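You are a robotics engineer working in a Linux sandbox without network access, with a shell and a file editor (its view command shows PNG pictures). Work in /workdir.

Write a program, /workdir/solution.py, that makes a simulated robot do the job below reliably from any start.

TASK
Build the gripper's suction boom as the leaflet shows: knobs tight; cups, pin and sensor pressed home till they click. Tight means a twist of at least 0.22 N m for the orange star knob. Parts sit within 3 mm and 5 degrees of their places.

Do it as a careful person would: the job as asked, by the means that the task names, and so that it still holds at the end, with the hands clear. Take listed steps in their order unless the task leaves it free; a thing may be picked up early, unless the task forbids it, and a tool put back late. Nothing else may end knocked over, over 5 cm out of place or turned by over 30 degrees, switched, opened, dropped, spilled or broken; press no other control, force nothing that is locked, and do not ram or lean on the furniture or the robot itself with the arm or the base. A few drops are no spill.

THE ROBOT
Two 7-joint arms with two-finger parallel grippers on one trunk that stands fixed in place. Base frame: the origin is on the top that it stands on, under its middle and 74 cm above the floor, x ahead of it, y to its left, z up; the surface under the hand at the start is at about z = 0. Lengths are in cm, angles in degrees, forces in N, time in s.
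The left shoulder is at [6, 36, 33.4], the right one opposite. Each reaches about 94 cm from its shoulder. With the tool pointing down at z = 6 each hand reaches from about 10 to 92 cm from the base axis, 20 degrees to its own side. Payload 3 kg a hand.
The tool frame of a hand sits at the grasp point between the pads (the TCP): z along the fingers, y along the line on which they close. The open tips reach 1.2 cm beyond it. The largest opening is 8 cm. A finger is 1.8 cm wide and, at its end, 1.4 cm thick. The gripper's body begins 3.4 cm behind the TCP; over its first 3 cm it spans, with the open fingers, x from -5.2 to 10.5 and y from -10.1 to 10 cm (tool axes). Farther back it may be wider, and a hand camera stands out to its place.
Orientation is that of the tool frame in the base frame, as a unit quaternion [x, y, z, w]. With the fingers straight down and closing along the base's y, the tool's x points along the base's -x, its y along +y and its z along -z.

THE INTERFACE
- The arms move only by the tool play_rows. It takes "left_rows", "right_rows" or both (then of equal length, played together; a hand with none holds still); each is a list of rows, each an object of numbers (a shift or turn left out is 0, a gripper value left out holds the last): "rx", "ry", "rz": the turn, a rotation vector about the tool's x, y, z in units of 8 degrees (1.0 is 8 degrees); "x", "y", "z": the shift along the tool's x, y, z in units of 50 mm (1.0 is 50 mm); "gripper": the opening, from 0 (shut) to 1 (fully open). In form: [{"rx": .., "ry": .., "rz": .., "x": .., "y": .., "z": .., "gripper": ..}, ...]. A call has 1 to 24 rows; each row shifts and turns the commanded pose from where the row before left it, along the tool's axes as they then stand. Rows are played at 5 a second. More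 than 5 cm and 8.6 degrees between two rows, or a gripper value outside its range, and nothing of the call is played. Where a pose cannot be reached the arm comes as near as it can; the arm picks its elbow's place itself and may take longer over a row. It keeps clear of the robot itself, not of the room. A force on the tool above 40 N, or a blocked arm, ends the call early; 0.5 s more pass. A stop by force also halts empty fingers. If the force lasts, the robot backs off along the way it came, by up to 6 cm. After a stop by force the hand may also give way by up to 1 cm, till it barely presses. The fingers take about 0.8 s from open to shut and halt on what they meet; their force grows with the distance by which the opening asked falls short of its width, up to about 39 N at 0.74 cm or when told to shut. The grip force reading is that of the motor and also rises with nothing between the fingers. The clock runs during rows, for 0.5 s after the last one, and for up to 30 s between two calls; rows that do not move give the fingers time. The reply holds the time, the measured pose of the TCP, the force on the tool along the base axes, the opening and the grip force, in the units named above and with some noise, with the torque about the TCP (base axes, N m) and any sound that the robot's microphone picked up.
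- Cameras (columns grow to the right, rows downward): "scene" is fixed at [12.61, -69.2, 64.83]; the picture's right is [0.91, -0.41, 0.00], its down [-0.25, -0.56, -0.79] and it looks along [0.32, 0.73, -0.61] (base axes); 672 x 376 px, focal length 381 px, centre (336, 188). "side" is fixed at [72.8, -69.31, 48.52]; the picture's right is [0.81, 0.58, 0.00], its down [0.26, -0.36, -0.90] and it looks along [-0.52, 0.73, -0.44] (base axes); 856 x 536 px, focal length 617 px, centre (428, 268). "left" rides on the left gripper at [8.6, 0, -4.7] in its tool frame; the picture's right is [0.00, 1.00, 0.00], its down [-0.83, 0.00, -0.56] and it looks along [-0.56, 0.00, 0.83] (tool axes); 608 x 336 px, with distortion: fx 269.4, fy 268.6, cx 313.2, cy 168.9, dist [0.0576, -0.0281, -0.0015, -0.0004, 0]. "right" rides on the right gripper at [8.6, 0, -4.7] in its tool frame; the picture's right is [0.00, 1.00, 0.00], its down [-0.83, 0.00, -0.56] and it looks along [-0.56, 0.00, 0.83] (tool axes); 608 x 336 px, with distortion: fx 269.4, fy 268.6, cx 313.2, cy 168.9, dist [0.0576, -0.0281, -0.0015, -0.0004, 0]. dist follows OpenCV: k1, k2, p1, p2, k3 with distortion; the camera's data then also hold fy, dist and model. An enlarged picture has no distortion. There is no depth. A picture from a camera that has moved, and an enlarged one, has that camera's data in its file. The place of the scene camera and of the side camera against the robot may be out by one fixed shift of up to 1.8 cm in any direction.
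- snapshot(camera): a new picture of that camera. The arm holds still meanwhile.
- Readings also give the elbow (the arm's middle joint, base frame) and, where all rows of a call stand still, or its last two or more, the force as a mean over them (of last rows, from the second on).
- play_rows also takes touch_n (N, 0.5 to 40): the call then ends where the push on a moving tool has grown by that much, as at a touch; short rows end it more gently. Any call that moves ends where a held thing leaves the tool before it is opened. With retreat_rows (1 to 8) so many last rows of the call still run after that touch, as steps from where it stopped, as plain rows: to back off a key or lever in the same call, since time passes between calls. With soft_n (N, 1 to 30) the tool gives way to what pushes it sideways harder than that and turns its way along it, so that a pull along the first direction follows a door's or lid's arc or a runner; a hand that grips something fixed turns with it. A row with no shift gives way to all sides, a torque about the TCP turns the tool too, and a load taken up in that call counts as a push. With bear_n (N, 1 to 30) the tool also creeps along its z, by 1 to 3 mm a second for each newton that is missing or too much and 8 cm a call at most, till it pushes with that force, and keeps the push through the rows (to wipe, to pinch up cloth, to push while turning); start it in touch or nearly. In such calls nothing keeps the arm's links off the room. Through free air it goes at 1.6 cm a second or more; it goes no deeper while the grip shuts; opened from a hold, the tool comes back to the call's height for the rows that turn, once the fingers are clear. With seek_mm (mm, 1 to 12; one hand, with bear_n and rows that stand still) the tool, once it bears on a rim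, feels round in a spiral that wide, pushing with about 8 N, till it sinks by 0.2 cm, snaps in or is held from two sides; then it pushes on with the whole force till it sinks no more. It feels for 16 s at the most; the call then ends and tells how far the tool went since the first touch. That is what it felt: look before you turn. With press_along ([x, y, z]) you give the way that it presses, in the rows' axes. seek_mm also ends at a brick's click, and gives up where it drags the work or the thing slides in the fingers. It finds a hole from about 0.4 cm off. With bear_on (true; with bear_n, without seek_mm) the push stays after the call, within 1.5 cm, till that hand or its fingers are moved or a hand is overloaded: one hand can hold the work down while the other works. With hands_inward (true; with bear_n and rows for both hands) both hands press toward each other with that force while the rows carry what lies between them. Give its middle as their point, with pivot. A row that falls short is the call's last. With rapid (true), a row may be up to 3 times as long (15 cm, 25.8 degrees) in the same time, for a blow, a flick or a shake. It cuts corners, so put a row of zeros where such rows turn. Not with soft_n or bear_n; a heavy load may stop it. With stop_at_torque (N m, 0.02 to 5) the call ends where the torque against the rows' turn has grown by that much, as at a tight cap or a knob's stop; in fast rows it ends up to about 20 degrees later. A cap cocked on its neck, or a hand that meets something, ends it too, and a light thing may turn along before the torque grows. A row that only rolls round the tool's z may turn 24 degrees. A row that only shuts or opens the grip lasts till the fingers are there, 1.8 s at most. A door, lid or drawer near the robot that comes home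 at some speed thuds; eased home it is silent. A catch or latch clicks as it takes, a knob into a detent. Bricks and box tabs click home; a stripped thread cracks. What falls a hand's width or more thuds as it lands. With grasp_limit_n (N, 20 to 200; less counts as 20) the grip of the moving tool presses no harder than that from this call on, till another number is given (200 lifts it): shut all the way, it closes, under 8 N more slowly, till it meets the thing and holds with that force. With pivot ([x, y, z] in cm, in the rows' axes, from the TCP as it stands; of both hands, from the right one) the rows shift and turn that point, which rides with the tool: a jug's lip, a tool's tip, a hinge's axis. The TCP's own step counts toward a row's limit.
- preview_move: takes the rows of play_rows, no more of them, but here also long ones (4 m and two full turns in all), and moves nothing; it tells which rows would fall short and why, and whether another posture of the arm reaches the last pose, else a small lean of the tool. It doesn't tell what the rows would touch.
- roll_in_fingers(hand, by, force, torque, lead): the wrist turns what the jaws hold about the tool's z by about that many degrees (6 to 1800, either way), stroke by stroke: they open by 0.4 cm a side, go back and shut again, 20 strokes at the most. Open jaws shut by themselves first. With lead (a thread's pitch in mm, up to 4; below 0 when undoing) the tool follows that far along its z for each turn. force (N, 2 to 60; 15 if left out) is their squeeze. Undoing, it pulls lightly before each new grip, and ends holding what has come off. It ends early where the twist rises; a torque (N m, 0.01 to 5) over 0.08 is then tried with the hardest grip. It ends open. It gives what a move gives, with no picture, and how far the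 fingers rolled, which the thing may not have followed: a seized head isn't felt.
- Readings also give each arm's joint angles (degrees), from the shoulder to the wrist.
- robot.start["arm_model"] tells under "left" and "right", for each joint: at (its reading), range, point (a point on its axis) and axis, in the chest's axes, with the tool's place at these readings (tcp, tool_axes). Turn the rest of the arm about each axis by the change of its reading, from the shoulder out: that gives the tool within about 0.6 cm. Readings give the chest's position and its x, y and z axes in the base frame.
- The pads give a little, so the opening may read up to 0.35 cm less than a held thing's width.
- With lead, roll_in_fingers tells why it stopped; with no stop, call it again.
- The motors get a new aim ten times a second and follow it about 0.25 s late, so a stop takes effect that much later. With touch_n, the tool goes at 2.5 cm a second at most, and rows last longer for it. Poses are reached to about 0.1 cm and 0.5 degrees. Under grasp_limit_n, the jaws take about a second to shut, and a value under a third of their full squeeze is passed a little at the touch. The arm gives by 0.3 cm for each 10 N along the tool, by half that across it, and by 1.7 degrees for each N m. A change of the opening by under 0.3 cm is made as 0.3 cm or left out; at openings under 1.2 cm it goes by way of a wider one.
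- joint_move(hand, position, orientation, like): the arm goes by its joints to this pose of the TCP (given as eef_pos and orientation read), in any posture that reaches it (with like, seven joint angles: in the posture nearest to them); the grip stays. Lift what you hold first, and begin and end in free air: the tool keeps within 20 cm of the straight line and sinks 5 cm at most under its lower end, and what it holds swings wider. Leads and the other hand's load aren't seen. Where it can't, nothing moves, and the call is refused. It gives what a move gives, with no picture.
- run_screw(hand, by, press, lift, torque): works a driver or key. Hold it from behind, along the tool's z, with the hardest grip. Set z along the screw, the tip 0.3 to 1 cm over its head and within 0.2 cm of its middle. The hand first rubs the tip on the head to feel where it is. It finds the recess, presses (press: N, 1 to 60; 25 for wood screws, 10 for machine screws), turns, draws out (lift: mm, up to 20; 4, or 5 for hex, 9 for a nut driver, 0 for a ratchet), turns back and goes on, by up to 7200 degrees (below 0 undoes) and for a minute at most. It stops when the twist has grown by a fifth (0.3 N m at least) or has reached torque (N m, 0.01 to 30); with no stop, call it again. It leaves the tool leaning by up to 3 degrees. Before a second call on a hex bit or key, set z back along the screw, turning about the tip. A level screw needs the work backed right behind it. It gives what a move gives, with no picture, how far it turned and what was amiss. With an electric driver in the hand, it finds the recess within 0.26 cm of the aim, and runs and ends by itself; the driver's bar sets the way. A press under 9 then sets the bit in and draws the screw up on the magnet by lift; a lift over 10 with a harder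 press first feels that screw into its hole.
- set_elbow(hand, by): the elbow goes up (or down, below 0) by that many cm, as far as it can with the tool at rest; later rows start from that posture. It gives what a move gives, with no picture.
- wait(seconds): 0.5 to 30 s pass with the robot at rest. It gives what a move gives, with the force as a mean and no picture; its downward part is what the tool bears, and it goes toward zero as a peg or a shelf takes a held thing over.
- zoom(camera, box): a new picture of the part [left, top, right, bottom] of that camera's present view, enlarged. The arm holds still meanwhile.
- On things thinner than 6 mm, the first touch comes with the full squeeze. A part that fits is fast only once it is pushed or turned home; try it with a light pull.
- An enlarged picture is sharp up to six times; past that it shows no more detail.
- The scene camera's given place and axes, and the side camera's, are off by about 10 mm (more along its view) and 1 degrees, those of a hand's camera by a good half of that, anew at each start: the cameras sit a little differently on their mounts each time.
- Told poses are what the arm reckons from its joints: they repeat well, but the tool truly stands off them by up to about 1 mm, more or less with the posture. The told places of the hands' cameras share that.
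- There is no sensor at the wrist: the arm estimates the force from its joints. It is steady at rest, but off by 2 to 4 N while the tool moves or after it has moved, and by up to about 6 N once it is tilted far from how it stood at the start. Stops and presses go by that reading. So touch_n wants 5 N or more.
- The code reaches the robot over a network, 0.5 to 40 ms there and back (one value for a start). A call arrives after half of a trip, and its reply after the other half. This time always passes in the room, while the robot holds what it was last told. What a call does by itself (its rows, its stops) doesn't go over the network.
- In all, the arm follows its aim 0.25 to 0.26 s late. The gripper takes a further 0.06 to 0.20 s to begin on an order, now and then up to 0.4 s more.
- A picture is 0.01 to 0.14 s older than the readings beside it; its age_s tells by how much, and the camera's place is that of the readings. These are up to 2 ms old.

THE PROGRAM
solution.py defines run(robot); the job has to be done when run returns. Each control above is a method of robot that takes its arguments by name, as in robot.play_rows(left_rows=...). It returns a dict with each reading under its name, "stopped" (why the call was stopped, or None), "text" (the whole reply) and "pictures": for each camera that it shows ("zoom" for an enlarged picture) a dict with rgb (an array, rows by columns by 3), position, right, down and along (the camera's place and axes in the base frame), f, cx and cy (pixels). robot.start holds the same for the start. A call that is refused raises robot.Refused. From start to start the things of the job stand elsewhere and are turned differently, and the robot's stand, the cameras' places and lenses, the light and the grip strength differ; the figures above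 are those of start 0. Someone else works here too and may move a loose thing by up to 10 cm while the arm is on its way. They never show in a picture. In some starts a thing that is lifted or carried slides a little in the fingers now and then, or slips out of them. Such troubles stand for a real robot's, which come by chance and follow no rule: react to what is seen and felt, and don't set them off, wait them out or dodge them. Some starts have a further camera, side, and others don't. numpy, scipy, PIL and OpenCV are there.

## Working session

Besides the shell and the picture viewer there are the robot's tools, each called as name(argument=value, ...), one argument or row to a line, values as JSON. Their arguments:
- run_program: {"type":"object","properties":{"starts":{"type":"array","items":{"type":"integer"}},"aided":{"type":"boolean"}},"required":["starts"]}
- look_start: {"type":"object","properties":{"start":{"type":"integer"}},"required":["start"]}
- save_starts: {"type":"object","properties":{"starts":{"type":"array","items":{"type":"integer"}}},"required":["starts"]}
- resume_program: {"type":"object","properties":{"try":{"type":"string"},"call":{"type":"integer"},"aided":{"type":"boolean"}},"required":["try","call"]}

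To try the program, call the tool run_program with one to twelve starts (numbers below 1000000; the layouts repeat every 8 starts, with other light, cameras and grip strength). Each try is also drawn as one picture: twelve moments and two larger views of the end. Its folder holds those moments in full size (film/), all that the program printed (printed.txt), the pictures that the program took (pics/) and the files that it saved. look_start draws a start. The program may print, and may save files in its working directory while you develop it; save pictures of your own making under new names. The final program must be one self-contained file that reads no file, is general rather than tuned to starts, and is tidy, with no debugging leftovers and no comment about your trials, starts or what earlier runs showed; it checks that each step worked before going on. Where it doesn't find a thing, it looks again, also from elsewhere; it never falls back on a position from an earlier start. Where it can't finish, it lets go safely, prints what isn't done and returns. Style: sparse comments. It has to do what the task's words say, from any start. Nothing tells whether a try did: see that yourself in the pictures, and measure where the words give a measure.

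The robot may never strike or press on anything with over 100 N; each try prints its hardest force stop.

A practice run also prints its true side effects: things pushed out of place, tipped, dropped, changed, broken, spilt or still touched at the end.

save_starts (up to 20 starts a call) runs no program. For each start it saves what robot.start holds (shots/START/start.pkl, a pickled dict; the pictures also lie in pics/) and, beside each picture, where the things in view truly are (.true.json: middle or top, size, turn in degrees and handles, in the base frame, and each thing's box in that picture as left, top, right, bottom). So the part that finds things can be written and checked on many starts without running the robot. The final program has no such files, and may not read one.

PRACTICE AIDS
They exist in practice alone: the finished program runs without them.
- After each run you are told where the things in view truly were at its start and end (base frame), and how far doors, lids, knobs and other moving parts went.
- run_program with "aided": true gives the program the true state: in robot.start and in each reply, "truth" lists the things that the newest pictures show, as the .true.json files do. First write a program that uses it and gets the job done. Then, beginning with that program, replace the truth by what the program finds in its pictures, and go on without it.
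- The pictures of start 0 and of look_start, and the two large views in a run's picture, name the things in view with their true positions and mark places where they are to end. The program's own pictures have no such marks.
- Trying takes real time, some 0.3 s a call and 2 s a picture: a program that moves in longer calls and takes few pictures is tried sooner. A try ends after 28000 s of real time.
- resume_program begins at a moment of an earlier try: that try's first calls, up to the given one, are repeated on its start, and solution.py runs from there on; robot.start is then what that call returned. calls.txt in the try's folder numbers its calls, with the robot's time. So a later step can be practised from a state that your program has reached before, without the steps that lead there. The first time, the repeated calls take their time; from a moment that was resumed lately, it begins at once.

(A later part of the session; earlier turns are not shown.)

```bash
cd /workdir && cat dev/p5_plan.py
```

```text
# ---------------------------------------------------------------- planning

# A part is gripped at (u, 0, z) of its frame, where it has that width, with the hand turned by spin and tilted about
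# the closing line. A skew lets the closing jaws swing the part round; stroke is the turn of one grip on a knob.
Grasp = namedtuple('Grasp', 'u z width spin tilt skew stroke cost use roll', defaults=(0,))
Plan = namedtuple('Plan', 'cost hand part grasp way seat')
NO_PLAN = Plan(math.inf, *[None] * 5)
ROUND = {'spring': (2.4, 1.95), 'cup': (2.5, 4.1), 'sensor': (5.9, 1.8), 'pin': (7.2, 1.4)}
HOVER = {'arm': 5.0, 'block': 5.0, 'knob': 3.0, 'spring': 5.8, 'cup': 2.6, 'sensor': 3.0, 'pin': 3.0}
APPROACH = 6.0
DETOUR = 1.0


@lru_cache(None)
def grasps(kind):
    """The grips on a part: those fit to mount it, those that only carry it, and fingertips that drag it."""
    result, spins = [], range(0, 360, 15)
    for tilt in (0, -12, 12, -24, 24, -35, 35, -45):
        if kind == 'block':
            result += [Grasp(u, 3.2 if abs(u) < 3 else 2.9, 3.6, spin, tilt, skew, 0, abs(u) / 8 + abs(skew) / 20, 'mount')
                       for u in np.linspace(-5.2, 5.2, 13).round(1) for spin in (0, 180) for skew in range(-48, 49, 8)
                       if abs(u) + abs(skew) / 19 < 5.3]
            result += [Grasp(u, 3.0, 0, spin, tilt, 0, 0, 3 + abs(u) / 4, 'drag', roll)
                       for u in (0, -1.9, 1.9) for spin in spins for roll in (0, -14, 14) if -30 < tilt <= 0]
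        elif kind == 'knob':
            ways = [(2.8, 0, 0.5, 'carry'), (2.3, 0, 0, 'carry')]
            ways += [(2.3, stroke, cost + abs(tilt) / 10, 'mount') for stroke, cost in ((180, 0), (120, 0.4), (60, 1.4))
                     if abs(tilt) < 30]
            result += [Grasp(0, z, {0: 2.97, 10: 3.18, 20: 3.32}[abs(off)], spin + off, tilt, 0, stroke, cost + abs(off) / 15, use)
                       for spin in spins[::4] for off in (0, -10, 10, -20, 20) for z, stroke, cost, use in ways]
        elif kind == 'arm':
            result += [Grasp(5, 5.0, 1.2, spin, tilt, 0, 0, 0, 'carry' if spin else 'mount') for spin in spins]
        else:
            result += [Grasp(0, *ROUND[kind], spin, tilt, 0, 0, 0, 'mount') for spin in spins]
    return result


@lru_cache(None)
def held_at(grasp):
    pose = frame(grasp.u, 0, grasp.z, grasp.spin, -grasp.tilt) @ twist([0, 0, 0, grasp.roll, 0, 0]) @ DOWN
    low_x, low_y = np.sign(pose[2, :2].round(3))
    return pose @ frame(0.9 * low_x, 1.4 * low_y, -1.2) if grasp.use == 'drag' else pose


def swung(pose, grasp, share=1.0):
    """The part's pose once the jaws have swung it by that share of the skew."""
    return pose @ frame(grasp.u, yaw=share * grasp.skew) @ frame(-grasp.u) if grasp.skew else pose


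def pick_pose(pose, grasp):
    return swung(pose, grasp) @ held_at(grasp)


def wide(kind, grasp, picking=False):
    """The opening with which the fingers go round the part."""
    skew = math.radians(abs(grasp.skew)) * picking
    width = (grasp.width + 2 * math.sin(skew)) / math.cos(skew)
    return width if grasp.use == 'drag' else min(FULL_OPENING, width + {'cup': 2.2, 'knob': 1.2}.get(kind, 1.4))


def crowding(spare):
    return math.inf if spare < 0 else 2.5 * max(0.0, 0.8 - spare) + 15 * max(0.0, 0.2 - spare)


@lru_cache(None)
def alone(kind):
    return Obstacles([Thing(kind, frame(z=50))])


@lru_cache(None)
def slips_on(kind, grasp, way):
    """Whether the open hand, coming from that direction in the part's frame, keeps clear of the part itself."""
    poses = [shifted(pick_pose(frame(z=50), grasp), *np.multiply(way, d)) for d in (0, 1, 2, 4, 6)]
    return alone(kind).room(poses, wide(kind, grasp, True)) > -0.15


def pick_cost(hand, part, grasp, around):
    """The cost of taking the part with this grasp, and the direction in which the hand comes and goes."""
    pose, opening = pick_pose(part.pose, grasp), wide(part.kind, grasp, True)
    cost = crowding(around.room([pose], opening))
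    if cost == math.inf:
        return cost, None
    seated = part.points()[:, 2].min() > 0.3
    least = min(0.3, around.spare(part.pieces, [part.pose], False)) - 0.1
    if grasp.skew and around.spare(part.pieces, [swung(part.pose, grasp, k / 4) for k in range(1, 5)], False) < least:
        return math.inf, None
    for extra, way in enumerate([np.array([0, 0, 1.0])] + [-pose[:3, 2]] * (lean(pose) > 5 and not seated)):
        motions = [frame(*way * d) for d in (0.7, 1.5, 2.5, 4, APPROACH)]
        motions = np.array(motions + [shifted(motions[-1], z=z) for z in (3, 6)])
        total = max(cost, crowding(around.room(motions @ pose, opening)))
        if total < math.inf and (seated or around.spare(part.pieces, motions @ swung(part.pose, grasp), False) >= least):
            if grasp.use == 'drag' or slips_on(part.kind, grasp, tuple(np.round(way @ part.pose[:3, :3], 1))):
                return total + 0.3 * extra + hand.strain(motions[4] @ pose) / 2, way
    return math.inf, None


def place_poses(kind, grasp, seat, mounting):
    pose = seat @ held_at(grasp)
    poses = [shifted(pose, z=z) for z in (HOVER[kind] if mounting else 3.0, 1.5, 0)]
    return poses + [seat @ frame(yaw=-yaw) @ held_at(grasp) for yaw in range(15, grasp.stroke * mounting + 1, 15)]


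def place_cost(hand, kind, grasp, seat, around):
    """The cost of mounting a part on the seat with this grasp, and the seat turned as suits the hand best."""
    options = []
    for turn in (0,) if SYMMETRY.get(kind) == 360 else range(0, 360, 15):
        turned = seat @ frame(yaw=turn)
        poses = place_poses(kind, grasp, turned, True)
        options.append((max(hand.strain(pose) for pose in poses), turned, poses))
    best = (math.inf, seat)
    for strain, turned, poses in sorted(options, key=lambda option: option[0]):
        if strain >= best[0]:
            break
        cost = strain + 0.4 * crowding(around.room(poses, wide(kind, grasp)) + 0.1)
        if cost < best[0]:
            best = (cost, turned)
    return best


def plans(hands, part, around, placing, choice):
    """Ways to take the part and set it down, the cheapest first; placing(hand, grasp) rates the latter."""
    options = []
    for grasp in choice:
        pose = pick_pose(part.pose, grasp)
        if pose[2, 2] < -0.6:
            options += [(hand.strain(pose) + lean(pose) / 30 + grasp.cost, hand, grasp, None) for hand in hands]
    queue = [(option[0], k, *option[1:]) for k, option in enumerate(options)]
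    heapq.heapify(queue)
    while queue and queue[0][0] < math.inf:
        cost, k, hand, grasp, plan = heapq.heappop(queue)
        if plan:
            yield plan
            continue
        extra, way = pick_cost(hand, part, grasp, around)
        if extra < math.inf:
            alike = grasp._replace(skew=0, cost=0, spin=grasp.spin * (SYMMETRY.get(part.kind) == 360))
            more, seat = placing(hand, alike)
            if more < math.inf:
                plan = Plan(cost + extra + more, hand, part, grasp, way, seat @ frame(yaw=alike.spin - grasp.spin))
                heapq.heappush(queue, (plan.cost, k, hand, grasp, plan))


class Planner:
    """Plans how a part gets onto a seat: at once, or by way of a better spot on the table."""

    def __init__(self, hands, world, part, seat, later=None):
        self.hands, self.boom, self.part = hands, world.boom, part
        self.around = world.around(part)
        self.later = later or self.around
        self.final = [grasp for grasp in grasps(part.kind) if grasp.use == 'mount']
        self.mounting = lru_cache(None)(lambda hand, grasp: place_cost(hand, part.kind, grasp, seat, self.later))

    def direct(self, hands):
        return plans(hands, self.part, self.later, self.mounting, self.final)

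    def onward(self, pose, detour=math.inf):
        """The cost of getting the part from the pose to the seat, with a further detour at that cost if need be."""
        def placing(hand, grasp):
            cost, seat = self.mounting(hand, grasp)
            return min(cost, detour), seat

        square = [grasp for grasp in self.final if not grasp.skew]
        return DETOUR + next(plans(self.hands, self.part.at(pose), self.later, placing, square), NO_PLAN).cost

    @cached_property
    def spots(self):
        """Free places on the table, and the cost of getting there and on to the seat."""
        part = self.part
        grid = carried(self.boom.pose, np.mgrid[-18:21:2, -34:41:2, 0:1].reshape(3, -1).T)
        things = list({*self.around.things, *self.later.things})
        free = distance(things, grid[:, None] + np.outer((1, 4, 7, 10), (0, 0, 1)), 14.0).min(1)
        free -= 1 + np.abs(part.at(frame()).points()[:, :2]).max()
        away = np.linalg.norm(grid - part.pose[:3, 3], axis=1)
        costs = np.where((free > 1.5) & (away > 2), away / 20 + 0.4 * np.maximum(0, 5 - free), math.inf)
        chosen, result = [], []
        for k in np.argsort(costs):
            if costs[k] < math.inf and len(chosen) < 8 and all(math.dist(grid[k], spot) > 6 for spot in chosen):
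                chosen.append(grid[k])
                for turn in range(0, 360, 30):
                    if turn == 0 or SYMMETRY.get(part.kind) == 360:
                        onward = self.onward(frame(*grid[k], turn))
                    result.append((costs[k] + onward, frame(*grid[k], turn)))
        return sorted(result, key=lambda spot: spot[0])

    @cached_property
    def slides(self):
        """Poses to which the part can be dragged, and the cost of getting there and on to the seat."""
        part, result = self.part, []
        least = min(0.4, self.around.spare(part.pieces, [part.pose], False)) - 0.1
        for length, heading in product((1.5, 3, 4.5, 6, 8), range(0, 360, 20)):
            goal = part.pose @ frame(*carried(frame(yaw=heading), (length, 0, 0)))
            if self.around.spare(part.pieces, between(part.pose, goal, 0.7), False) >= least:
                result.append((length / 8 + self.onward(goal, 5.0), goal))
        return sorted(result, key=lambda spot: spot[0])

    def placing(self, hand, grasp):
        best = (math.inf, None)
        for cost, goal in self.slides if grasp.use == 'drag' else self.spots:
            if cost >= best[0]:
                break
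            if grasp.use == 'drag':
                poses = [pose @ held_at(grasp) for pose in (*between(self.part.pose, goal, 1.5), shifted(goal, z=3))]
            else:
                poses = place_poses(self.part.kind, grasp, goal, False)
            cost += max(map(hand.strain, poses))
            if cost < best[0]:
                cost += crowding(self.around.room(poses, wide(self.part.kind, grasp)))
            if cost < best[0]:
                best = (cost, goal)
        return best

    def indirect(self, hands):
        return plans(hands, self.part, self.around, lru_cache(None)(self.placing), grasps(self.part.kind))


def route(hand, goal, around, opening):
    """Poses by which the hand and its load get to the goal clear of the things, low down if that can be; or None."""
    start, load = hand.aim, hand.load
    rng = np.random.default_rng(0)

    def spare(poses):
        least = around.room(poses, opening)
        return min(least, around.spare(load.pieces, np.array(poses) @ inverse(start) @ load.pose)) if load else least

    floors = [(end, min(spare([end]), 0.3) - 0.1) for end in (start, goal)]

    def margin(pose):
        return min(1.2, *(floor + 0.25 * max(math.dist(pose[:2, 3], end[:2, 3]), np.linalg.norm(turn_between(pose, end)) / 8)
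                          for end, floor in floors))

    def clear(a, b):
        poses = through([a, *hand.arc(a, b)], 1.5)
        chunks = [poses[first:first + 2] for first in range(0, len(poses), 2)]
        return (max(map(hand.strain, poses[:-1]), default=0) < math.inf
                and all(spare(some) >= min(map(margin, some)) for some in chunks[::2] + chunks[1::2]))

    def stations(end, scatter):
        """Poses near one end through which the way may lead, with their costs."""
        for lift in (0, 3, 6, 10, 15, 22):
            for _ in range(8 if scatter else 1):
                change = scatter * rng.normal(size=6) * rng.integers(2, size=6)
                place = hand.polar(end) + change * (4, 7, 0, 25, 10, 10)
                place[2] = max(start[2, 3], goal[2, 3]) + lift
                while place[0] < 40 and hand.strain(hand.from_polar(*place)) > 2 and (scatter or lift):
                    place[0] += 2
                station = hand.from_polar(*place)
                if hand.strain(station) < math.inf and clear(*((end, station) if end is start else (station, end))):
                    if not scatter or end is goal or hand.reaches(hand.arc(start, station)):
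                        yield lift + np.abs(change).sum() + hand.strain(station), station

    def ways():
        yield [start, goal]
        for scatter in (0, 1, 2):
            pairs = product(list(stations(start, scatter)), list(stations(goal, scatter)))
            for (_, a), (_, b) in sorted(pairs, key=lambda pair: pair[0][0] + pair[1][0])[:150]:
                yield [start, a, b, goal]

    previews = 0
    for way in ways():
        if clear(*way[len(way) // 2 - 1:][:2]):
            poses = [pose for a, b in zip(way, way[1:]) if not np.allclose(a, b, atol=0.01) for pose in hand.arc(a, b)] or [goal]
            if hand.reaches(poses):
                return poses
            previews += 1
            if previews > 25:
                break
    log('NO ROUTE', previews, dump((hand.side, start, goal, load, around.things, opening)))
    return None
```

```bash
cd /workdir && cat dev/p6_job.py
```

```text
# ---------------------------------------------------------------- the job

# Height above its seat at which a part is clear of what takes it, and at which it is due to stop.
ENTRY = {'arm': (2.0, 0.0), 'block': (2.0, 0.0), 'knob': (0.8, 0.65), 'spring': (4.3, 0.0), 'cup': (0.9, 0.1),
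         'sensor': (1.1, 0.1), 'pin': (1.1, 0.1)}
# A knob goes down by FEED for each degree, and has about THREAD degrees to go.
FEED, THREAD, FIRST_TURN = 0.125 / 360, 1900, 24
SURVEY = ((28, 42, -34), (42, 42, -25), (44, 8, -20), (28, 8, -34))
# Views of the boom for the calibration: distance, turn of the hand against its heading, and its tilt.
SIGHTS = ((30, 0, -34), (18, 0, -34), (22, 0, -5), (20, -60, -20), (26, -110, -34), (18, -150, -15), (20, 70, -25))
# The leaflet's steps: a part, its stud counted from the orange end, and its place on the boom or on that stud's saddle.
Step = namedtuple('Step', 'kind stud place')
STEPS = [*(Step('arm', n, (0, STUDS[n - 1], 5.2, 180 * (n == 3))) for n in (1, 3, 4)), Step('block', 2, (0, STUDS[1], 5.2)),
         *(Step('knob', n, (0, 0, 3)) for n in (1, 2, 3, 4)), *(Step('spring', n, (5, 0, 3)) for n in (1, 3, 4)),
         *(Step('cup', n, (5, 0, 6.4)) for n in (1, 3, 4)), Step('sensor', 2, (5, 0, 1.9)), Step('pin', 2, (-5, 0, 1.9))]
SADDLES = {step.stud: step for step in STEPS[:4]}


class Job:
    def __init__(self, robot):
        self.hands = [Hand(robot, 'left'), Hand(robot, 'right')]
        self.world = World(self.hands)
        self.busy = list(self.hands)
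        self.mounted, self.measured, self.failed = {}, None, []

    # moving about

    def travel(self, hand, goal, opening=None):
        self.clear_for(hand)
        self.move(hand, goal, opening)

    def move(self, hand, goal, opening=None):
        hand.raise_elbow()
        poses = route(hand, goal, self.world.around(), max(opening or 0, hand.opening))
        if poses is None:
            raise Trouble(f'no free way for the {hand.side} hand')
        self.drive(hand, poses, step=3.0 if hand.load else 4.0, opening=opening, rest=2)

    def drive(self, hand, poses, **options):
        start = hand.aim
        try:
            hand.go(poses, **options)
        finally:
            if hand.load:
                hand.load.pose = hand.aim @ inverse(start) @ hand.load.pose

    def clear_for(self, hand):
        for other in self.busy:
            if other is not hand:
                self.park(other)
        self.busy = [hand]

    def park(self, hand):
        self.move(hand, hand.from_polar(30, 0, 62))

    def look_down(self, hand, point, near=None):
        """Brings the camera over the point."""
        self.clear_for(hand)
        near = hand.aim if near is None else near
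        options = []
        for span in (21, 27, 34):
            for tilt in (-48, -34, -20, -5, 10):
                for yaw in range(0, 360, 15):
                    pose = hand.viewing(point, span, yaw, tilt)
                    turn = abs(hand.polar(pose)[3] - hand.polar(near)[3])
                    options.append((hand.strain(pose) + (span - 21) / 6 + abs(tilt + 34) / 10 + turn / 100, pose))
        tries, around = 0, self.world.around()
        for cost, pose in sorted(options, key=lambda option: option[0]):
            if cost < math.inf and tries < 8 and around.room([pose], hand.opening) > 1.2:
                tries += 1
                try:
                    return self.travel(hand, pose)
                except Trouble:
                    continue
        raise Trouble(f'the {hand.side} hand finds no place to look from')

    # finding things

    def overview(self, shift=0.0):
        pictures = []
        for hand in self.hands:
            for x, y, tilt in SURVEY:
                self.travel(hand, hand.viewing((x + shift, (y + 2 * shift) * hand.outward, 0), 44, 5 * shift, tilt), FULL_OPENING)
                pictures.append(hand.picture())
        return pictures

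    def calibrate(self, hand, pictures):
        boom = self.world.boom
        pictures = [picture for picture in pictures if picture.hand is hand]
        middle = carried(boom.pose, (0, 0, 7))
        heading = hand.polar(frame(*middle) @ DOWN)[1]
        for span, turn, tilt in SIGHTS:
            try:
                self.travel(hand, hand.viewing(middle, span, heading + turn * hand.outward, tilt))
            except Trouble:
                continue
            pictures.append(hand.picture([Thing('boom', boom.pose, (box(-2, 2, -9, 9, 7, 7),))]))
        matched = calibrate(hand, pictures, boom)
        log('CAL', hand.side, matched, (inverse(hand.told_mount) @ hand.mount)[:3, 3], turn_between(hand.told_mount, hand.mount), xyy(boom.pose))
        if matched < 25:
            raise Trouble(f'the {hand.side} camera could not be calibrated')

    def survey(self):
        world, pictures = self.world, []
        for shift in (0, -4, 4):
            pictures += self.overview(shift)
            if not world.boom:
                world.find_boom(pictures)
            if world.boom and not world.leaflet:
                world.find_leaflet(pictures)
            if world.leaflet:
                break
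        else:
            raise Trouble('the boom or the leaflet was not found')
        for hand in reversed(self.hands):
            self.calibrate(hand, pictures)
        world.find_rack(pictures)
        world.find_loose(pictures)
        world.fixed += [Thing('strip', shifted(cup.pose, z=-0.8)) for cup in world.loose if cup.kind == 'cup']
        self.search()

    def missing(self):
        return [kind for kind, count in COUNTS.items() if self.world.count(kind) < count]

    def search(self):
        """Looks over the table until every part is accounted for."""
        for shift in (0, -4, 4):
            if not self.missing():
                return
            pictures = self.overview(shift)
            if not self.world.rack:
                self.world.find_rack(pictures)
            for picture in pictures:
                self.world.forget_gone(picture)
            self.world.find_loose(pictures)

    def examine(self, hand, thing, near=None):
        """Measures the thing's pose from above."""
        world = self.world
        self.look_down(hand, carried(thing.pose, (thing.pieces[0].u, 0, thing.pieces[0].z1)), near)
        if thing in world.loose:
            known = len(world.loose)
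            picture = hand.picture()
            world.forget_gone(picture)
            if len(world.loose) < known:
                world.find_loose([picture], [kind for kind in self.missing() if kind in COLOURS])
                if thing not in world.loose or self.missing():
                    raise Trouble('something has been moved')
        picture = hand.picture([thing])
        guesses = variants(thing) if thing in world.loose else [[thing.at(thing.pose)]]
        (found,), result = best_fit(guesses, [picture], world.things(thing), on_table(0.4, 6 * (thing.kind in SYMMETRY)))
        log('EXAMINE', thing.kind, xyy(thing.pose), '->', xyy(found.pose), np.round(result[1:], 2))
        check_truth(found, picture)
        if result.edge < 0.15 or result.colour < 0.45:
            (world.loose if thing in world.loose else world.fitted).remove(thing)
            raise Trouble(f'the {thing.kind} is not where it was')
        thing.pose = found.pose
        return picture

    def host(self, step):
        return self.world.boom if step in SADDLES.values() else self.mounted[SADDLES[step.stud]]

    def seat(self, step):
        return self.host(step).pose @ frame(*step.place)

    def measure(self, hand, step):
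        """Measures the step's seat with the hand that is to work there."""
        host = self.host(step)
        if self.measured == (hand, step):
            return
        if host is self.world.boom:
            self.look_down(hand, carried(self.seat(step), (0, 0, 1.8)))
            v = step.place[1]
            picture = hand.picture([Thing('boom', host.pose, (box(-2, 2, v - 6, v + 6, 7, 7),))])
            result = fit([host], [picture], self.world.things(host), on_table(0.1, 0))
            log('BOOM', xyy(host.pose), result.motion[:3, 3], np.round(result[1:], 2))
            if result.edge > 0.2:
                move([host], result.motion)
        else:
            self.examine(hand, host)
        self.measured = (hand, step)

    # choosing what to do

    def first_reachable(self, offers):
        """The first of the plans that the arm can follow and that is unlike those that failed."""
        def fresh(plan):
            pose = pick_pose(plan.part.pose, plan.grasp)
            return not any(hand is plan.hand and gap(pose, other) < 1 and np.linalg.norm(turn_between(pose, other)) < 20
                           for hand, other in self.failed)

        for plan in islice(filter(fresh, offers), 60):
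            hand, grasp = plan.hand, plan.grasp
            self.clear_for(hand)
            pose = pick_pose(plan.part.pose, grasp)
            above = shifted(pose, *plan.way * APPROACH)
            if grasp.use == 'drag':
                rest = [pose @ held_at(grasp) for pose in (*between(plan.part.pose, plan.seat, 3), shifted(plan.seat, z=APPROACH))]
            else:
                down = place_poses(plan.part.kind, grasp, plan.seat, plan.seat[2, 3] > 1)
                rest = [above, *hand.arc(above, down[0])[::-2][::-1], *down[2:]]
            if hand.reaches([*hand.arc(hand.aim, above)[::-2][::-1], pose, *rest]):
                return plan
        self.failed.clear()
        raise Trouble('no hand can get at the part')

    def offers(self, parts, seat, detours):
        """Plans for any of the parts, the cheapest first; each detour that was made makes another one dearer."""
        planners = [Planner(self.hands, self.world, part, seat) for part in parts]

        def merged(method):
            return heapq.merge(*(islice(method(planner, self.hands), 40) for planner in planners), key=lambda plan: plan.cost)

        direct = list(merged(Planner.direct))
        easy = [plan for plan in direct if plan.cost < 4.5 + 2 * detours][:20]
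        yield from easy
        yield from heapq.merge(direct[len(easy):], merged(Planner.indirect),
                               key=lambda plan: plan.cost + 3 * detours * (plan.grasp.use == 'drag'))

    # handling parts

    def approach(self, plan, replan):
        """Measures the part, plans anew, and brings the open hand close to it."""
        hand, part, world = plan.hand, plan.part, self.world
        above = self.examine(hand, part, pick_pose(part.pose, plan.grasp))
        plan = self.first_reachable(replan())
        log('PLAN', part.kind, hand.side, 'mount' if plan.seat[2, 3] > 1 else 'stage', round(plan.cost, 2), plan.grasp, plan.way, xyy(plan.seat))
        self.failed.append((hand, pick_pose(part.pose, plan.grasp)))
        self.travel(hand, shifted(pick_pose(part.pose, plan.grasp), *plan.way * APPROACH), wide(part.kind, plan.grasp, True))
        close = hand.picture([part])
        last = fit([part], [close], world.things(part), on_table(0.15, 2 * (part.kind in SYMMETRY)))
        log('LAST', last.motion[:2, 3] + (last.motion[:2, :2] - np.eye(2)) @ part.pose[:2, 3], np.round(last[1:], 2))
        check_truth(part.at(last.motion @ part.pose), close)
        if last.length > 3 and (last.edge < 0.13 or last.colour < 0.45):
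            raise Trouble(f'the {part.kind} has been moved')
        move([part], fit([part], [above, close], world.things(part), on_table(0.1, 1 * (part.kind in SYMMETRY))).motion)
        hand.go([shifted(pick_pose(part.pose, plan.grasp), *plan.way * APPROACH)], rest=0)
        return plan

    def drag(self, plan):
        hand, part, tips = plan.hand, plan.part, held_at(plan.grasp)
        if not hand.feel(shifted(part.pose @ tips, z=0.25), 0.4, 8):
            hand.play([hand.aim] * 10, rest=0, bear_n=9, bear_on=True)
            hand.aim = part.pose @ tips
            hand.play(between(hand.aim, plan.seat @ tips, 0.15), bear_n=9, bear_on=True)
            hand.aim = hand.pose
            part.pose = pose_of(np.r_[(hand.aim @ inverse(tips))[:2, 3], 0], part.pose[:3, :3])
        hand.go([shifted(hand.aim, z=APPROACH)], step=1.0)
        self.examine(hand, part)

    def take(self, plan):
        hand, part = plan.hand, plan.part
        start = hand.aim
        blocked = hand.feel(pick_pose(part.pose, plan.grasp), 0.5, 8)
        if not blocked:
            hand.play([hand.aim], rest=1)
            hand.grip(0, grasp_limit_n=200)
        if blocked or abs(hand.opening - plan.grasp.width) > 0.4:
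            hand.grip(wide(part.kind, plan.grasp, True))
            hand.go([start], step=1.0)
            raise Trouble(f'the {part.kind} was not gripped')
        self.world.loose.remove(part)
        hand.load, hand.origin = part, plan._replace(seat=swung(part.pose, plan.grasp))
        self.note_hold(plan)
        self.drive(hand, [shifted(hand.aim, *plan.way * 1.5)], step=0.3, rest=0)
        self.drive(hand, [shifted(hand.aim, *plan.way * (APPROACH - 1.5))], step=1.5)

    def note_hold(self, plan):
        """Measures the gripped part while it still stands, and notes how it looks in the fingers."""
        hand, part, grasp = plan.hand, plan.part, plan.grasp
        part.pose = hand.origin.seat
        picture = hand.picture([part], 1.5)
        spread = (0.3 if grasp.skew else 0.05, 0.08, 0, 0, 0, 1.5 * (part.kind in SYMMETRY))
        result = fit([part], [picture], self.world.things(), spread, picture.tool @ DOWN @ frame(pitch=grasp.tilt))
        check_truth(part, picture)
        if result.edge > 0.15:
            move([part], result.motion)
        log('NOTE', part.kind, part.pose[:3, 3] - hand.origin.seat[:3, 3], np.round(result[1:], 2))
        check_truth(part, picture)
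        hand.look = marked(part, picture)
        part.pose = hand.aim @ inverse(picture.tool) @ part.pose

    def check_hold(self, plan):
        """Looks whether the part has slid in the fingers, and how far."""
        hand, part, grasp = plan.hand, plan.part, plan.grasp
        if hand.opening < grasp.width - 0.5:
            raise Trouble(f'the {part.kind} has slipped out of the fingers')
        hold = inverse(hand.aim) @ part.pose
        picture = hand.picture([part.at(hand.pose @ hold)], 1.5)
        seen = hand.look.at(picture.tool @ hold)
        pivot = picture.tool @ DOWN @ frame(pitch=grasp.tilt)
        still, *slides = (fit([seen], [picture], [], (0.2 * k, 0.03, 0.25 * k, 0.3 * k, 3 * k, 2 * k * (part.kind == 'arm')), pivot, 14)
                          for k in (0.15, 1, 2, 4))
        slid = max(slides, key=lambda slide: slide.edge)
        for r in (still, slid):
            change = inverse(pivot) @ r.motion @ pivot
            log('HOLD', part.kind, change[:3, 3], turn_between(np.eye(4), change), np.round(r[1:], 2))
        check_truth(seen, picture)
        if slid.edge > max(0.25, 1.25 * still.edge):
            log('SLID')
            check_truth(seen.at(slid.motion @ seen.pose), picture)
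            part.pose = hand.aim @ inverse(picture.tool) @ slid.motion @ seen.pose

    def tool_for(self, hand, seat, height):
        """The tool pose that puts the load that high over the seat."""
        return shifted(seat, z=height) @ inverse(hand.load.pose) @ hand.aim

    def lower(self, hand, seat, height, step):
        """Lowers the load until it meets something, and gives its height over the seat."""
        hold = inverse(hand.aim) @ hand.load.pose
        hand.feel(self.tool_for(hand, seat, height), step)
        hand.load.pose = hand.aim @ hold
        return (hand.pose @ hold)[2, 3] - seat[2, 3]

    def let_go(self, plan, way=(0, 0, 1)):
        hand, part = plan.hand, plan.part
        hand.grip(wide(part.kind, plan.grasp))
        hand.load, part.pose = None, plan.seat
        hand.go([shifted(hand.aim, *np.multiply(way, 5))], step=1.2)

    def set_down(self, plan, way=(0, 0, 1)):
        hand = plan.hand
        self.travel(hand, self.tool_for(hand, shifted(plan.seat, *np.multiply(way, 3)), 0))
        self.check_hold(plan)
        self.drive(hand, [self.tool_for(hand, shifted(plan.seat, *np.multiply(way, 0.8)), 0)], step=1.0)
        self.lower(hand, plan.seat, 0.05, 0.06)
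        self.world.loose.append(plan.part)
        self.let_go(plan, way)

    def insert(self, plan, fasten=None):
        """Brings the part down onto its seat, feeling round for the way in; fasten(plan, height) tells whether it took."""
        hand, part, seat = plan.hand, plan.part, plan.seat
        clear, stop = ENTRY[part.kind]
        self.travel(hand, self.tool_for(hand, seat, HOVER[part.kind]))
        for attempt in range(16):
            if attempt % 4 == 0:
                self.drive(hand, [self.tool_for(hand, seat, HOVER[part.kind])], step=1.0, rest=2)
                self.check_hold(plan)
            aim = shifted(seat, *carried(frame(yaw=137.5 * attempt), (0.07 * math.sqrt(attempt), 0, 0)))
            self.drive(hand, [self.tool_for(hand, aim, clear + 0.6)], step=0.8)
            hand.sounds.clear()
            height = self.lower(hand, aim, stop - 0.7, 0.1)
            log('HEIGHT', part.kind, attempt, round(height, 2))
            hold = inverse(hand.aim) @ part.pose
            if stop - 0.4 < height < clear + 0.3 and (fasten(plan, height) if fasten else height < stop + 0.4):
                return
            part.pose = hand.aim @ hold
            self.drive(hand, [shifted(hand.aim, z=clear + 0.6 - height)], step=0.3, rest=0)
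        raise Trouble(f'the {part.kind} does not go onto its seat')

    @staticmethod
    def press_home(plan, height):
        """Pushes harder and harder until the part clicks, but only lightly while it may stand on a rim."""
        hand = plan.hand
        start = hand.aim
        for depth in np.arange(0.3, 3.2, 0.3):
            if 'snap' in hand.sounds or not hand.play(between(hand.aim, shifted(start, z=-depth), 0.1), rest=0):
                break
            sunk = start[2, 3] - hand.pose[2, 3]
            if depth - sunk > (0.8 if height - sunk > 0.45 else 2.0) or height - sunk < -0.8:
                break
        hand.play(between(hand.aim, shifted(hand.pose, z=-0.1), 0.3))
        return hand.sounds[-1:] == ['snap']

    @staticmethod
    def start_thread(plan, height):
        """Gives the knob a first turn and tries it with a light pull."""
        hand = plan.hand
        axis, hold = frame(*plan.part.pose[:3, 3]), inverse(hand.aim) @ plan.part.pose
        hand.play([axis @ frame(yaw=-FIRST_TURN * k / 4) @ inverse(axis) @ hand.aim for k in range(1, 5)])
        start, before = hand.aim, hand.pose[2, 3]
        hand.play(between(start, shifted(start, z=0.48), 0.12), rest=2)
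        risen = hand.pose[2, 3] - before
        log('PULL', round(risen, 2))
        hand.play(between(hand.aim, start, 0.25))
        plan.part.pose = hand.aim @ hold
        return risen < 0.17

    def screw_down(self, plan):
        """Turns the knob stroke by stroke until it twists the jaws apart."""
        hand, grasp = plan.hand, plan.grasp
        axis = frame(*plan.part.pose[:3, 3])
        hold = frame(yaw=FIRST_TURN) @ inverse(axis) @ hand.aim
        axis = shifted(axis, *(hand.pose - hand.aim)[:3, 3])
        hand.load = None

        def swing(start, end, lead):
            yaws = np.linspace(start, end, math.ceil(abs(end - start) / 8) + 1)[1:]
            return [axis @ frame(z=-FEED * (turned + lead * (yaw - start)), yaw=-yaw) @ hold for yaw in yaws]

        turned, at = 0, FIRST_TURN
        square = (FIRST_TURN + grasp.spin) % 60
        while turned < THREAD + 800:
            hand.grip(wide('knob', grasp))
            hand.go(swing(at, square, 0) or [hand.aim])
            hand.grip(0, grasp_limit_n=24)
            snug = hand.opening
            if snug < 2.6:
                raise Trouble('the knob has come off its stud')
            late = turned + grasp.stroke > THREAD - 400
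            marks = np.linspace(square, grasp.stroke, math.ceil((grasp.stroke - square) / 30) + 1 if late else 2)
            for start, at in zip(marks, marks[1:]):
                if not hand.play(swing(start, at, 1), rest=0):
                    raise Trouble('the hand was stopped at the knob')
                turned += at - start
                if late and hand.opening > snug + 0.15:
                    log('TIGHT', turned, hand.opening - snug)
                    return
            log('STROKE', turned, snug, hand.opening)
            square = 0
        raise Trouble('the knob did not come tight')

    def confirm(self, plan):
        """Looks whether the part has stayed on its seat."""
        part = plan.part
        picture = plan.hand.picture([part])
        guesses = variants(part)[:2 if part.kind == 'knob' else 1]
        (found,), result = best_fit(guesses, [picture], self.world.things(part), (0.15, 0.15, 0.15, 0, 0, 10 * (part.kind == 'knob')))
        log('CONFIRM', part.kind, found.middle() - part.middle(), np.round(result[1:], 2))
        check_truth(part, picture)
        if result.edge < 0.13 or result.colour < 0.4:
            self.examine(plan.hand, part)

    def mount(self, plan):
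        kind = plan.part.kind
        self.take(plan)
        self.insert(plan, {'knob': self.start_thread, **dict.fromkeys(('cup', 'sensor', 'pin'), self.press_home)}.get(kind))
        try:
            if kind == 'knob':
                self.screw_down(plan)
        finally:
            self.let_go(plan)
        self.world.fitted.append(plan.part)
        self.confirm(plan)

    def relocate(self, plan):
        if plan.grasp.use == 'drag':
            self.drag(plan)
        else:
            self.take(plan)
            self.set_down(plan)

    def unload(self):
        """Puts what a hand still holds back where it was taken from."""
        for hand in self.hands:
            if hand.load and hand.opening < hand.origin.grasp.width - 0.5:
                hand.load = None
            if hand.load and hand.origin.seat[2, 3] > 0.3:
                self.insert(hand.origin)
                self.world.loose.append(hand.load)
                self.let_go(hand.origin)
            if hand.load:
                self.set_down(hand.origin, hand.origin.way)

    def make_room(self):
        """Moves those knobs and springs aside that the arms and the block would shut in."""
        world = self.world
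        coming = [Thing(step.kind, self.seat(step)) for step in SADDLES.values()]
        coming += [Thing('knob', shifted(host.pose, z=3)) for host in coming]
        for part in 2 * [thing for thing in world.loose if thing.kind in ('knob', 'spring')]:
            def planner():
                later = [thing for thing in world.things(part) if thing.kind not in ('arm', 'block')] + coming
                return Planner(self.hands, world, part, shifted(coming[1].pose, z=6), Obstacles([*later, world.fence]))

            try:
                self.unload()
                if part in world.loose and next(planner().direct(self.hands), NO_PLAN).cost > 4:
                    plan = self.first_reachable(planner().indirect(self.hands))
                    self.relocate(self.approach(plan, lambda: planner().indirect([plan.hand])))
            except Trouble as trouble:
                log('TROUBLE', trouble)

    def work_on(self, step, detours):
        """Mounts a part for the step, or else gets one into a better place; tells which it did."""
        self.search()
        parts = [thing for thing in self.world.loose if thing.kind == step.kind]
        plan = self.first_reachable(self.offers(parts, self.seat(step), detours))

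        def planner():
            return Planner(self.hands, self.world, plan.part, self.seat(step))

        if plan.seat[2, 3] < 1:
            self.relocate(self.approach(plan, lambda: planner().indirect([plan.hand])))
            return False
        self.measure(plan.hand, step)
        self.mount(self.approach(plan, lambda: planner().direct([plan.hand])))
        self.mounted[step] = plan.part
        return True

    def open_steps(self):
        return [step for step in STEPS if self.mounted.get(step) not in self.world.fitted]

    def build(self):
        self.survey()
        self.make_room()
        attempts, detours = Counter(), Counter()
        while self.open_steps():
            step = self.open_steps()[0]
            attempts[step] += 1
            try:
                self.unload()
                detours[step] += not self.work_on(step, detours[step])
                self.failed.clear()
            except Trouble as trouble:
                log('TROUBLE', trouble)
                if attempts[step] > 9:
                    raise
                self.measured = None
            if attempts[step] > 12:
                raise Trouble(f'the {step.kind} could not be brought to stud {step.stud}')

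    def finish(self):
        self.unload()
        for hand in self.hands:
            self.park(hand)
```

```bash
cd /workdir && cat dev/p2_vision.py
```

```text
# ---------------------------------------------------------------- pictures

HUES = {'red': (-3, 11), 'orange': (22, 12), 'yellow': (56, 22), 'blue': (222, 26)}
RAY_STEPS = np.r_[np.geomspace(0.006, 0.3, 28), np.linspace(0.32, 0.9, 30)]


def ramp(value, low, high):
    return np.clip((value - low) / (high - low), 0, 1)


class Picture:
    """An undistorted picture of a hand camera with its colour and edge maps."""

    def __init__(self, data, hand, tool, opening):
        self.rgb, self.f = data['rgb'], data['f']
        self.centre = np.array([data['cx'], data['cy']], float)
        self.size = np.array(self.rgb.shape[1::-1])
        self.hand, self.tool = hand, tool
        self.fingers = fingers(tool, opening)
        self.maps = {}

    @property
    def camera(self):
        return self.tool @ self.hand.mount

    def project(self, points, camera=None):
        local = carried(inverse(self.camera if camera is None else camera), points)
        return local[..., :2] / np.maximum(local[..., 2:], 0.1) * self.f + self.centre

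    def on_level(self, pixels, z):
        eye = self.camera
        rays = np.c_[(np.atleast_2d(pixels) - self.centre) / self.f, np.ones(len(np.atleast_2d(pixels)))] @ eye[:3, :3].T
        return eye[:3, 3] + rays * (z - eye[2, 3]) / np.minimum(rays[:, 2:], -0.05)

    def shows(self, points, things):
        """Which of the points lie in the picture with none of the things in front."""
        pixels = self.project(points)
        seen = ((pixels > 3) & (pixels < self.size - 4)).all(1)
        rays = points[seen, None] + (self.camera[:3, 3] - points[seen, None]) * RAY_STEPS[:, None]
        seen[seen] = distance([*self.fingers, *things], rays, 0.0).min(1, initial=0) > -0.02
        return seen

    def colour(self, name, blur=0):
        """How surely each pixel has that colour, from 0 to 1."""
        if (name, blur) in self.maps:
            return self.maps[name, blur]
        if blur:
            value = cv2.GaussianBlur(self.colour(name), (0, 0), blur)
        else:
            rgb = cv2.GaussianBlur(self.rgb.astype(np.float32), (0, 0), 0.9)
            hue, saturation, bright = cv2.split(cv2.cvtColor(rgb, cv2.COLOR_RGB2HSV))
            red, green, blue = cv2.split(np.log(rgb + 12))
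            greenness = green - (red + blue) / 2
            if name in HUES:
                middle, half = HUES[name]
                value = ramp(np.abs(wrap(hue - middle)), half + 4, half - 4) * ramp(bright, 20, 40)
                value *= ramp(saturation, 0.5, 0.62) if name == 'blue' else ramp(saturation, 0.28, 0.45)
            else:
                value = ramp(greenness, 0.17, 0.09) * ramp(saturation * bright, 85, 55) * ramp(red - blue, 0.6, 0.4)
                value *= {'black': ramp(bright, 150, 100), 'grey': ramp(bright, 35, 70), 'steel': 1}[name]
        self.maps[name, blur] = value
        return value

    def slopes(self, blur):
        """Colour gradients, scaled so that every clear edge peaks at about 1."""
        if ('slopes', blur) not in self.maps:
            smooth = cv2.GaussianBlur(np.sqrt(self.rgb.astype(np.float32) + 4), (0, 0), blur)
            gx, gy = (cv2.Sobel(smooth, -1, k, 1 - k, scale=(blur + 0.6) / 8) for k in (1, 0))
            peak = cv2.dilate(np.sqrt((gx ** 2 + gy ** 2).sum(2)), np.ones((2 * blur + 7, 2 * blur + 7)))
            gain = 1 / np.sqrt(cv2.blur(peak, (3, 3)) ** 2 + 0.5 ** 2)[..., None]
            self.maps['slopes', blur] = gx * gain, gy * gain
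        return self.maps['slopes', blur]

    def silhouette(self, things, grow):
        mask = np.zeros(self.rgb.shape[:2], np.uint8)
        for thing in things:
            for piece in thing.pieces:
                points = carried(thing.pose, skin(piece, 1.0))
                points = points[carried(inverse(self.camera), points)[:, 2] > 1]
                if len(points):
                    cv2.fillConvexPoly(mask, cv2.convexHull(self.project(points).round().astype(np.int32)), 1)
        return cv2.dilate(mask, np.ones((2 * grow + 1, 2 * grow + 1), np.uint8)) > 0


def sample(image, pixels, beyond=0.0):
    return cv2.remap(image, pixels.astype(np.float32), None, cv2.INTER_LINEAR, borderValue=beyond)


def edges_of(thing, eye, spacing):
    """Points and directions of the thing's edges and of its outline as seen from eye."""
    if thing.marks:
        return carried(thing.pose, thing.marks[0]), thing.marks[1] @ thing.pose[:3, :3].T
    eye = carried(inverse(thing.pose), eye)
    points, directions = [], []
    for piece in thing.pieces:
        for z in {piece.z0, piece.z1}:
            ring, along = rim(piece, z, spacing)
            for other in thing.pieces:
                if piece.hu and other.hu and other.colour == piece.colour and other is not piece:
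                    apart = piece_distance(other, ring) > 0.01
                    ring, along = ring[apart], along[apart]
            points.append(ring)
            directions.append(along)
        height = piece.z1 - piece.z0
        if height and not piece.lobes:
            if piece.hu:
                feet = tops = [(a * piece.hu, b * piece.hv) for a in (-1, 1) for b in (-1, 1)]
            else:
                u, v = eye[0] - piece.u, eye[1] - piece.v
                cosine = (piece.r0 + (piece.r1 - piece.r0) * (eye[2] - piece.z0) / height) / (math.hypot(u, v) + 1e-6)
                angles = [math.atan2(v, u) + s * math.acos(cosine) for s in (-1, 1)] if abs(cosine) < 1 else []
                feet, tops = ([(r * math.cos(a), r * math.sin(a)) for a in angles] for r in (piece.r0, piece.r1))
            count = math.ceil(height / spacing)
            for foot, top in zip(feet, tops):
                foot, top = np.r_[foot, piece.z0], np.r_[top, piece.z1]
                points.append(foot + (piece.u, piece.v, 0) + np.outer(np.arange(count) + 0.5, top - foot) / count)
                directions.append(np.tile(top - foot, (count, 1)))
    directions = np.vstack(directions) @ thing.pose[:3, :3].T
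    return carried(thing.pose, np.vstack(points)), directions / np.linalg.norm(directions, axis=1, keepdims=True)


def marked(thing, picture):
    """The thing with the edges that the picture shows on it in place of those of its shape."""
    points = np.vstack([thing.points(0.06), edges_of(thing, picture.camera[:3, 3], 0.03)[0]])
    points = points[np.random.default_rng(0).permutation(len(points))[:30000]]
    gx, gy = (sample(slope, picture.project(points)[None])[0] for slope in picture.slopes(1))
    xx, xy, yy = (gx * gx).sum(1), (gx * gy).sum(1), (gy * gy).sum(1)
    strong = np.flatnonzero(np.hypot(xx - yy, 2 * xy) > 0.5)
    strong = strong[picture.shows(points[strong], [thing])][:400]
    angles = np.arctan2(2 * xy, xx - yy)[strong] / 2
    along = np.c_[-np.sin(angles), np.cos(angles)] @ picture.camera[:3, :2].T
    return Thing(thing.kind, thing.pose, marks=(carried(inverse(thing.pose), points[strong]), along @ thing.pose[:3, :3]))


@lru_cache(None)
def paint(pieces, spacing):
    """For each colour, points just under the surface of the pieces that have it."""
    result = {}
    for piece in pieces:
        if piece.colour and piece.z1 > piece.z0:
            inset = min(0.15, (piece.z1 - piece.z0) / 3)
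            core = piece._replace(z0=piece.z0 + inset, z1=piece.z1 - inset, **{
                name: getattr(piece, name) - inset for name in ('hu', 'hv', 'r0', 'r1') if getattr(piece, name)})
            points = skin(core, spacing)
            for mark in pieces:
                if mark.z1 == mark.z0:
                    points = points[piece_distance(mark._replace(z0=-9, z1=99), points) > 0.05]
            result.setdefault(piece.colour, []).append(points)
    return {colour: np.vstack(points) for colour, points in result.items()}


class Template:
    """The edges and colours that a picture should show of some things."""

    def __init__(self, picture, things, others):
        self.picture = picture
        everything = [*things, *others]
        spacing = round(0.08 * math.sqrt(extent(things)), 2)
        points, directions = map(np.vstack, zip(*(edges_of(t, picture.camera[:3, 3], spacing) for t in things)))
        seen = picture.shows(points, everything)
        self.edges, self.directions = points[seen], directions[seen]
        self.colours, self.count, self.grain = [], 0, 2.5 * spacing
        for thing in things:
            for colour, points in paint(thing.pieces, self.grain).items():
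                points = carried(thing.pose, points)
                rest = tuple(piece for piece in thing.pieces if piece.colour != colour and piece.z1 > piece.z0)
                cover = [t for t in everything if t is not thing] + ([Thing('', thing.pose, rest)] if rest else [])
                points = points[picture.shows(points, cover)]
                if len(points):
                    self.colours.append((colour, points))
                    self.count += len(points)
        self.length = len(self.edges) * spacing
        self.scale = picture.f / np.linalg.norm(things[0].middle() - picture.camera[:3, 3])

    def match(self, motions, blur):
        """For each motion of the things, the shares of edge and of colour that the picture bears out."""
        picture = self.picture
        poses = (inverse(picture.camera) @ motions).astype(np.float32)

        def pixels(points):
            local = points.astype(np.float32) @ poses[:, :3, :3].transpose(0, 2, 1) + poses[:, None, :3, 3]
            return local[..., :2] / np.maximum(local[..., 2:], 0.1) * np.float32(picture.f) + np.float32(picture.centre)

        at = pixels(self.edges)
        along = pixels(self.edges + 0.1 * self.directions) - at
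        along /= np.linalg.norm(along, axis=2, keepdims=True) + 1e-6
        gx, gy = (sample(slope, at) for slope in picture.slopes(blur))
        across = np.linalg.norm(gx * along[..., 1:] - gy * along[..., :1], axis=2)
        strength = np.maximum(across - np.linalg.norm(gx * along[..., :1] + gy * along[..., 1:], axis=2), 0)
        edge = (strength ** 1.5).mean(1)
        if not self.count:
            return edge, edge * 0 + 1
        return edge, sum(sample(picture.colour(c, blur), pixels(p)).sum(1) for c, p in self.colours) / self.count


Fit = namedtuple('Fit', 'motion edge colour length')


def fit(things, pictures, others, spread, pivot=None, rounds=10, tries=250):
    """Finds the rigid motion of the things, within spread about the pivot, that matches the pictures best."""
    pivot = frame(*things[0].middle()) if pivot is None else pivot
    spread = np.array(spread, float)
    free = np.flatnonzero(spread)
    lever = spread * np.repeat([1, math.radians(extent(things) / 3)], 3)
    rng = np.random.default_rng(0)

    def motions(draws):
        deltas = np.zeros((len(draws), 6))
        deltas[:, free] = draws * spread[free]
        result = np.tile(np.eye(4), (len(draws), 1, 1))
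        result[:, :3, :3] = Rotation.from_rotvec(deltas[:, 3:], degrees=True).as_matrix()
        result[:, :3, 3] = deltas[:, :3]
        return pivot @ result @ inverse(pivot)

    mean, cover = np.zeros(len(free)), np.eye(len(free))
    for step in range(rounds):
        if step in (0, rounds // 2):
            start = motions(mean[None])[0]
            moved = [thing.at(start @ thing.pose) for thing in things]
            templates = [Template(picture, moved, others) for picture in pictures]
            templates = [t for t in templates if len(t.edges) > 8]
            if not templates:
                return Fit(start, 0.0, 0.0, 0.0)
            weights = np.array([t.length for t in templates]) / sum(t.length for t in templates)
        draws = rng.multivariate_normal(mean, cover, tries * (2 if step == 0 else 1))
        draws[0] = mean
        trial = motions(draws) @ inverse(start)
        wander = (np.sqrt(np.diag(cover)) * lever[free]).max() * min(1.0, 2.5 - 2.5 * (step + 1) / rounds)
        score = -0.004 * (draws ** 2).sum(1)
        for template, weight in zip(templates, weights):
            blur = min((1, 2, 4, 8), key=lambda b: abs(b - 0.35 * wander * template.scale))
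            edge, colour = template.match(trial, blur)
            score += weight * (edge + (0.6 if step < rounds // 2 else 0.2) * colour)
        best = draws[np.argsort(-score)[:tries // 10]]
        cover = 0.25 * cover + 0.9 * np.cov(best.T).reshape(cover.shape) + 0.3 * np.outer(*[best.mean(0) - mean] * 2)
        mean = best.mean(0)
    motion = motions(mean[None])
    edge, colour = weights @ np.array([t.match(motion @ inverse(start), 1) for t in templates])[..., 0]
    return Fit(motion[0], float(edge), float(colour), sum(t.length for t in templates))


GRID = 0.4
AREA = (4, 70, -66, 74)


def sightings(thing, colour, pictures, known, yaws, least):
    """Poses on the table where the pictures, less the known things, have a patch of the thing's colour and form."""
    points = carried(thing.pose, paint(thing.pieces, GRID / 2)[colour])
    xs, ys = np.arange(*AREA[:2], GRID), np.arange(*AREA[2:], GRID)
    cells = np.stack(np.meshgrid(xs, ys, np.percentile(points[:, 2], 75), indexing='ij'), -1)[:, :, 0]
    total, count = np.zeros((2, len(xs), len(ys)), np.float32)
    for picture in pictures:
        pixels = picture.project(cells)
        valid = sample(1 - picture.silhouette([*picture.fingers, *known], 1).astype(np.float32), pixels)
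        valid *= ((pixels > 0) & (pixels < picture.size - 1)).all(2)
        total += valid * sample(picture.colour(colour), pixels)
        count += valid
    share = total / np.maximum(count, 0.5)
    half = math.ceil(np.abs(points[:, :2]).max() * 1.2 / GRID) + 5
    scores = []
    for yaw in yaws:
        body = np.zeros((2 * half + 1, 2 * half + 1), np.float32)
        body[tuple(np.round(carried(frame(yaw=yaw), points)[:, :2] / GRID).astype(int).T + half)] = 1
        halo = cv2.dilate(body, np.ones((7, 7))) - cv2.dilate(body, np.ones((3, 3)))
        scores.append(cv2.filter2D(share, -1, body / body.sum() - 0.8 * halo / halo.sum(), borderType=cv2.BORDER_CONSTANT))
    best = np.max(scores, 0)
    peaks = np.argwhere((best >= cv2.dilate(best, np.ones((7, 7)))) & (best > least))
    peaks = sorted(peaks, key=lambda peak: -best[tuple(peak)])
    turn = np.argmax(scores, 0)
    return [(float(best[i, j]), frame(xs[i], ys[j], 0, yaws[turn[i, j]]) @ thing.pose) for i, j in peaks]


def dark_spots(picture, width):
    """Middles of the dark round spots that are about width pixels wide."""
    grey = cv2.GaussianBlur(picture.rgb.astype(np.float32).mean(2), (0, 0), 0.7)
    size = int(1.2 * width) * 2 + 1
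    ground = cv2.morphologyEx(grey, cv2.MORPH_CLOSE, cv2.getStructuringElement(cv2.MORPH_ELLIPSE, (size, size)))
    _, _, stats, middles = cv2.connectedComponentsWithStats((grey < 0.55 * ground).astype(np.uint8))
    left, top, wide, high, area = stats.T
    good = (area > 0.3 * width ** 2) & (area < 1.6 * width ** 2) & (area > 0.66 * wide * high)
    good &= (left > 1) & (top > 1) & (left + wide < picture.size[0] - 1) & (top + high < picture.size[1] - 1)
    return middles[good]
```

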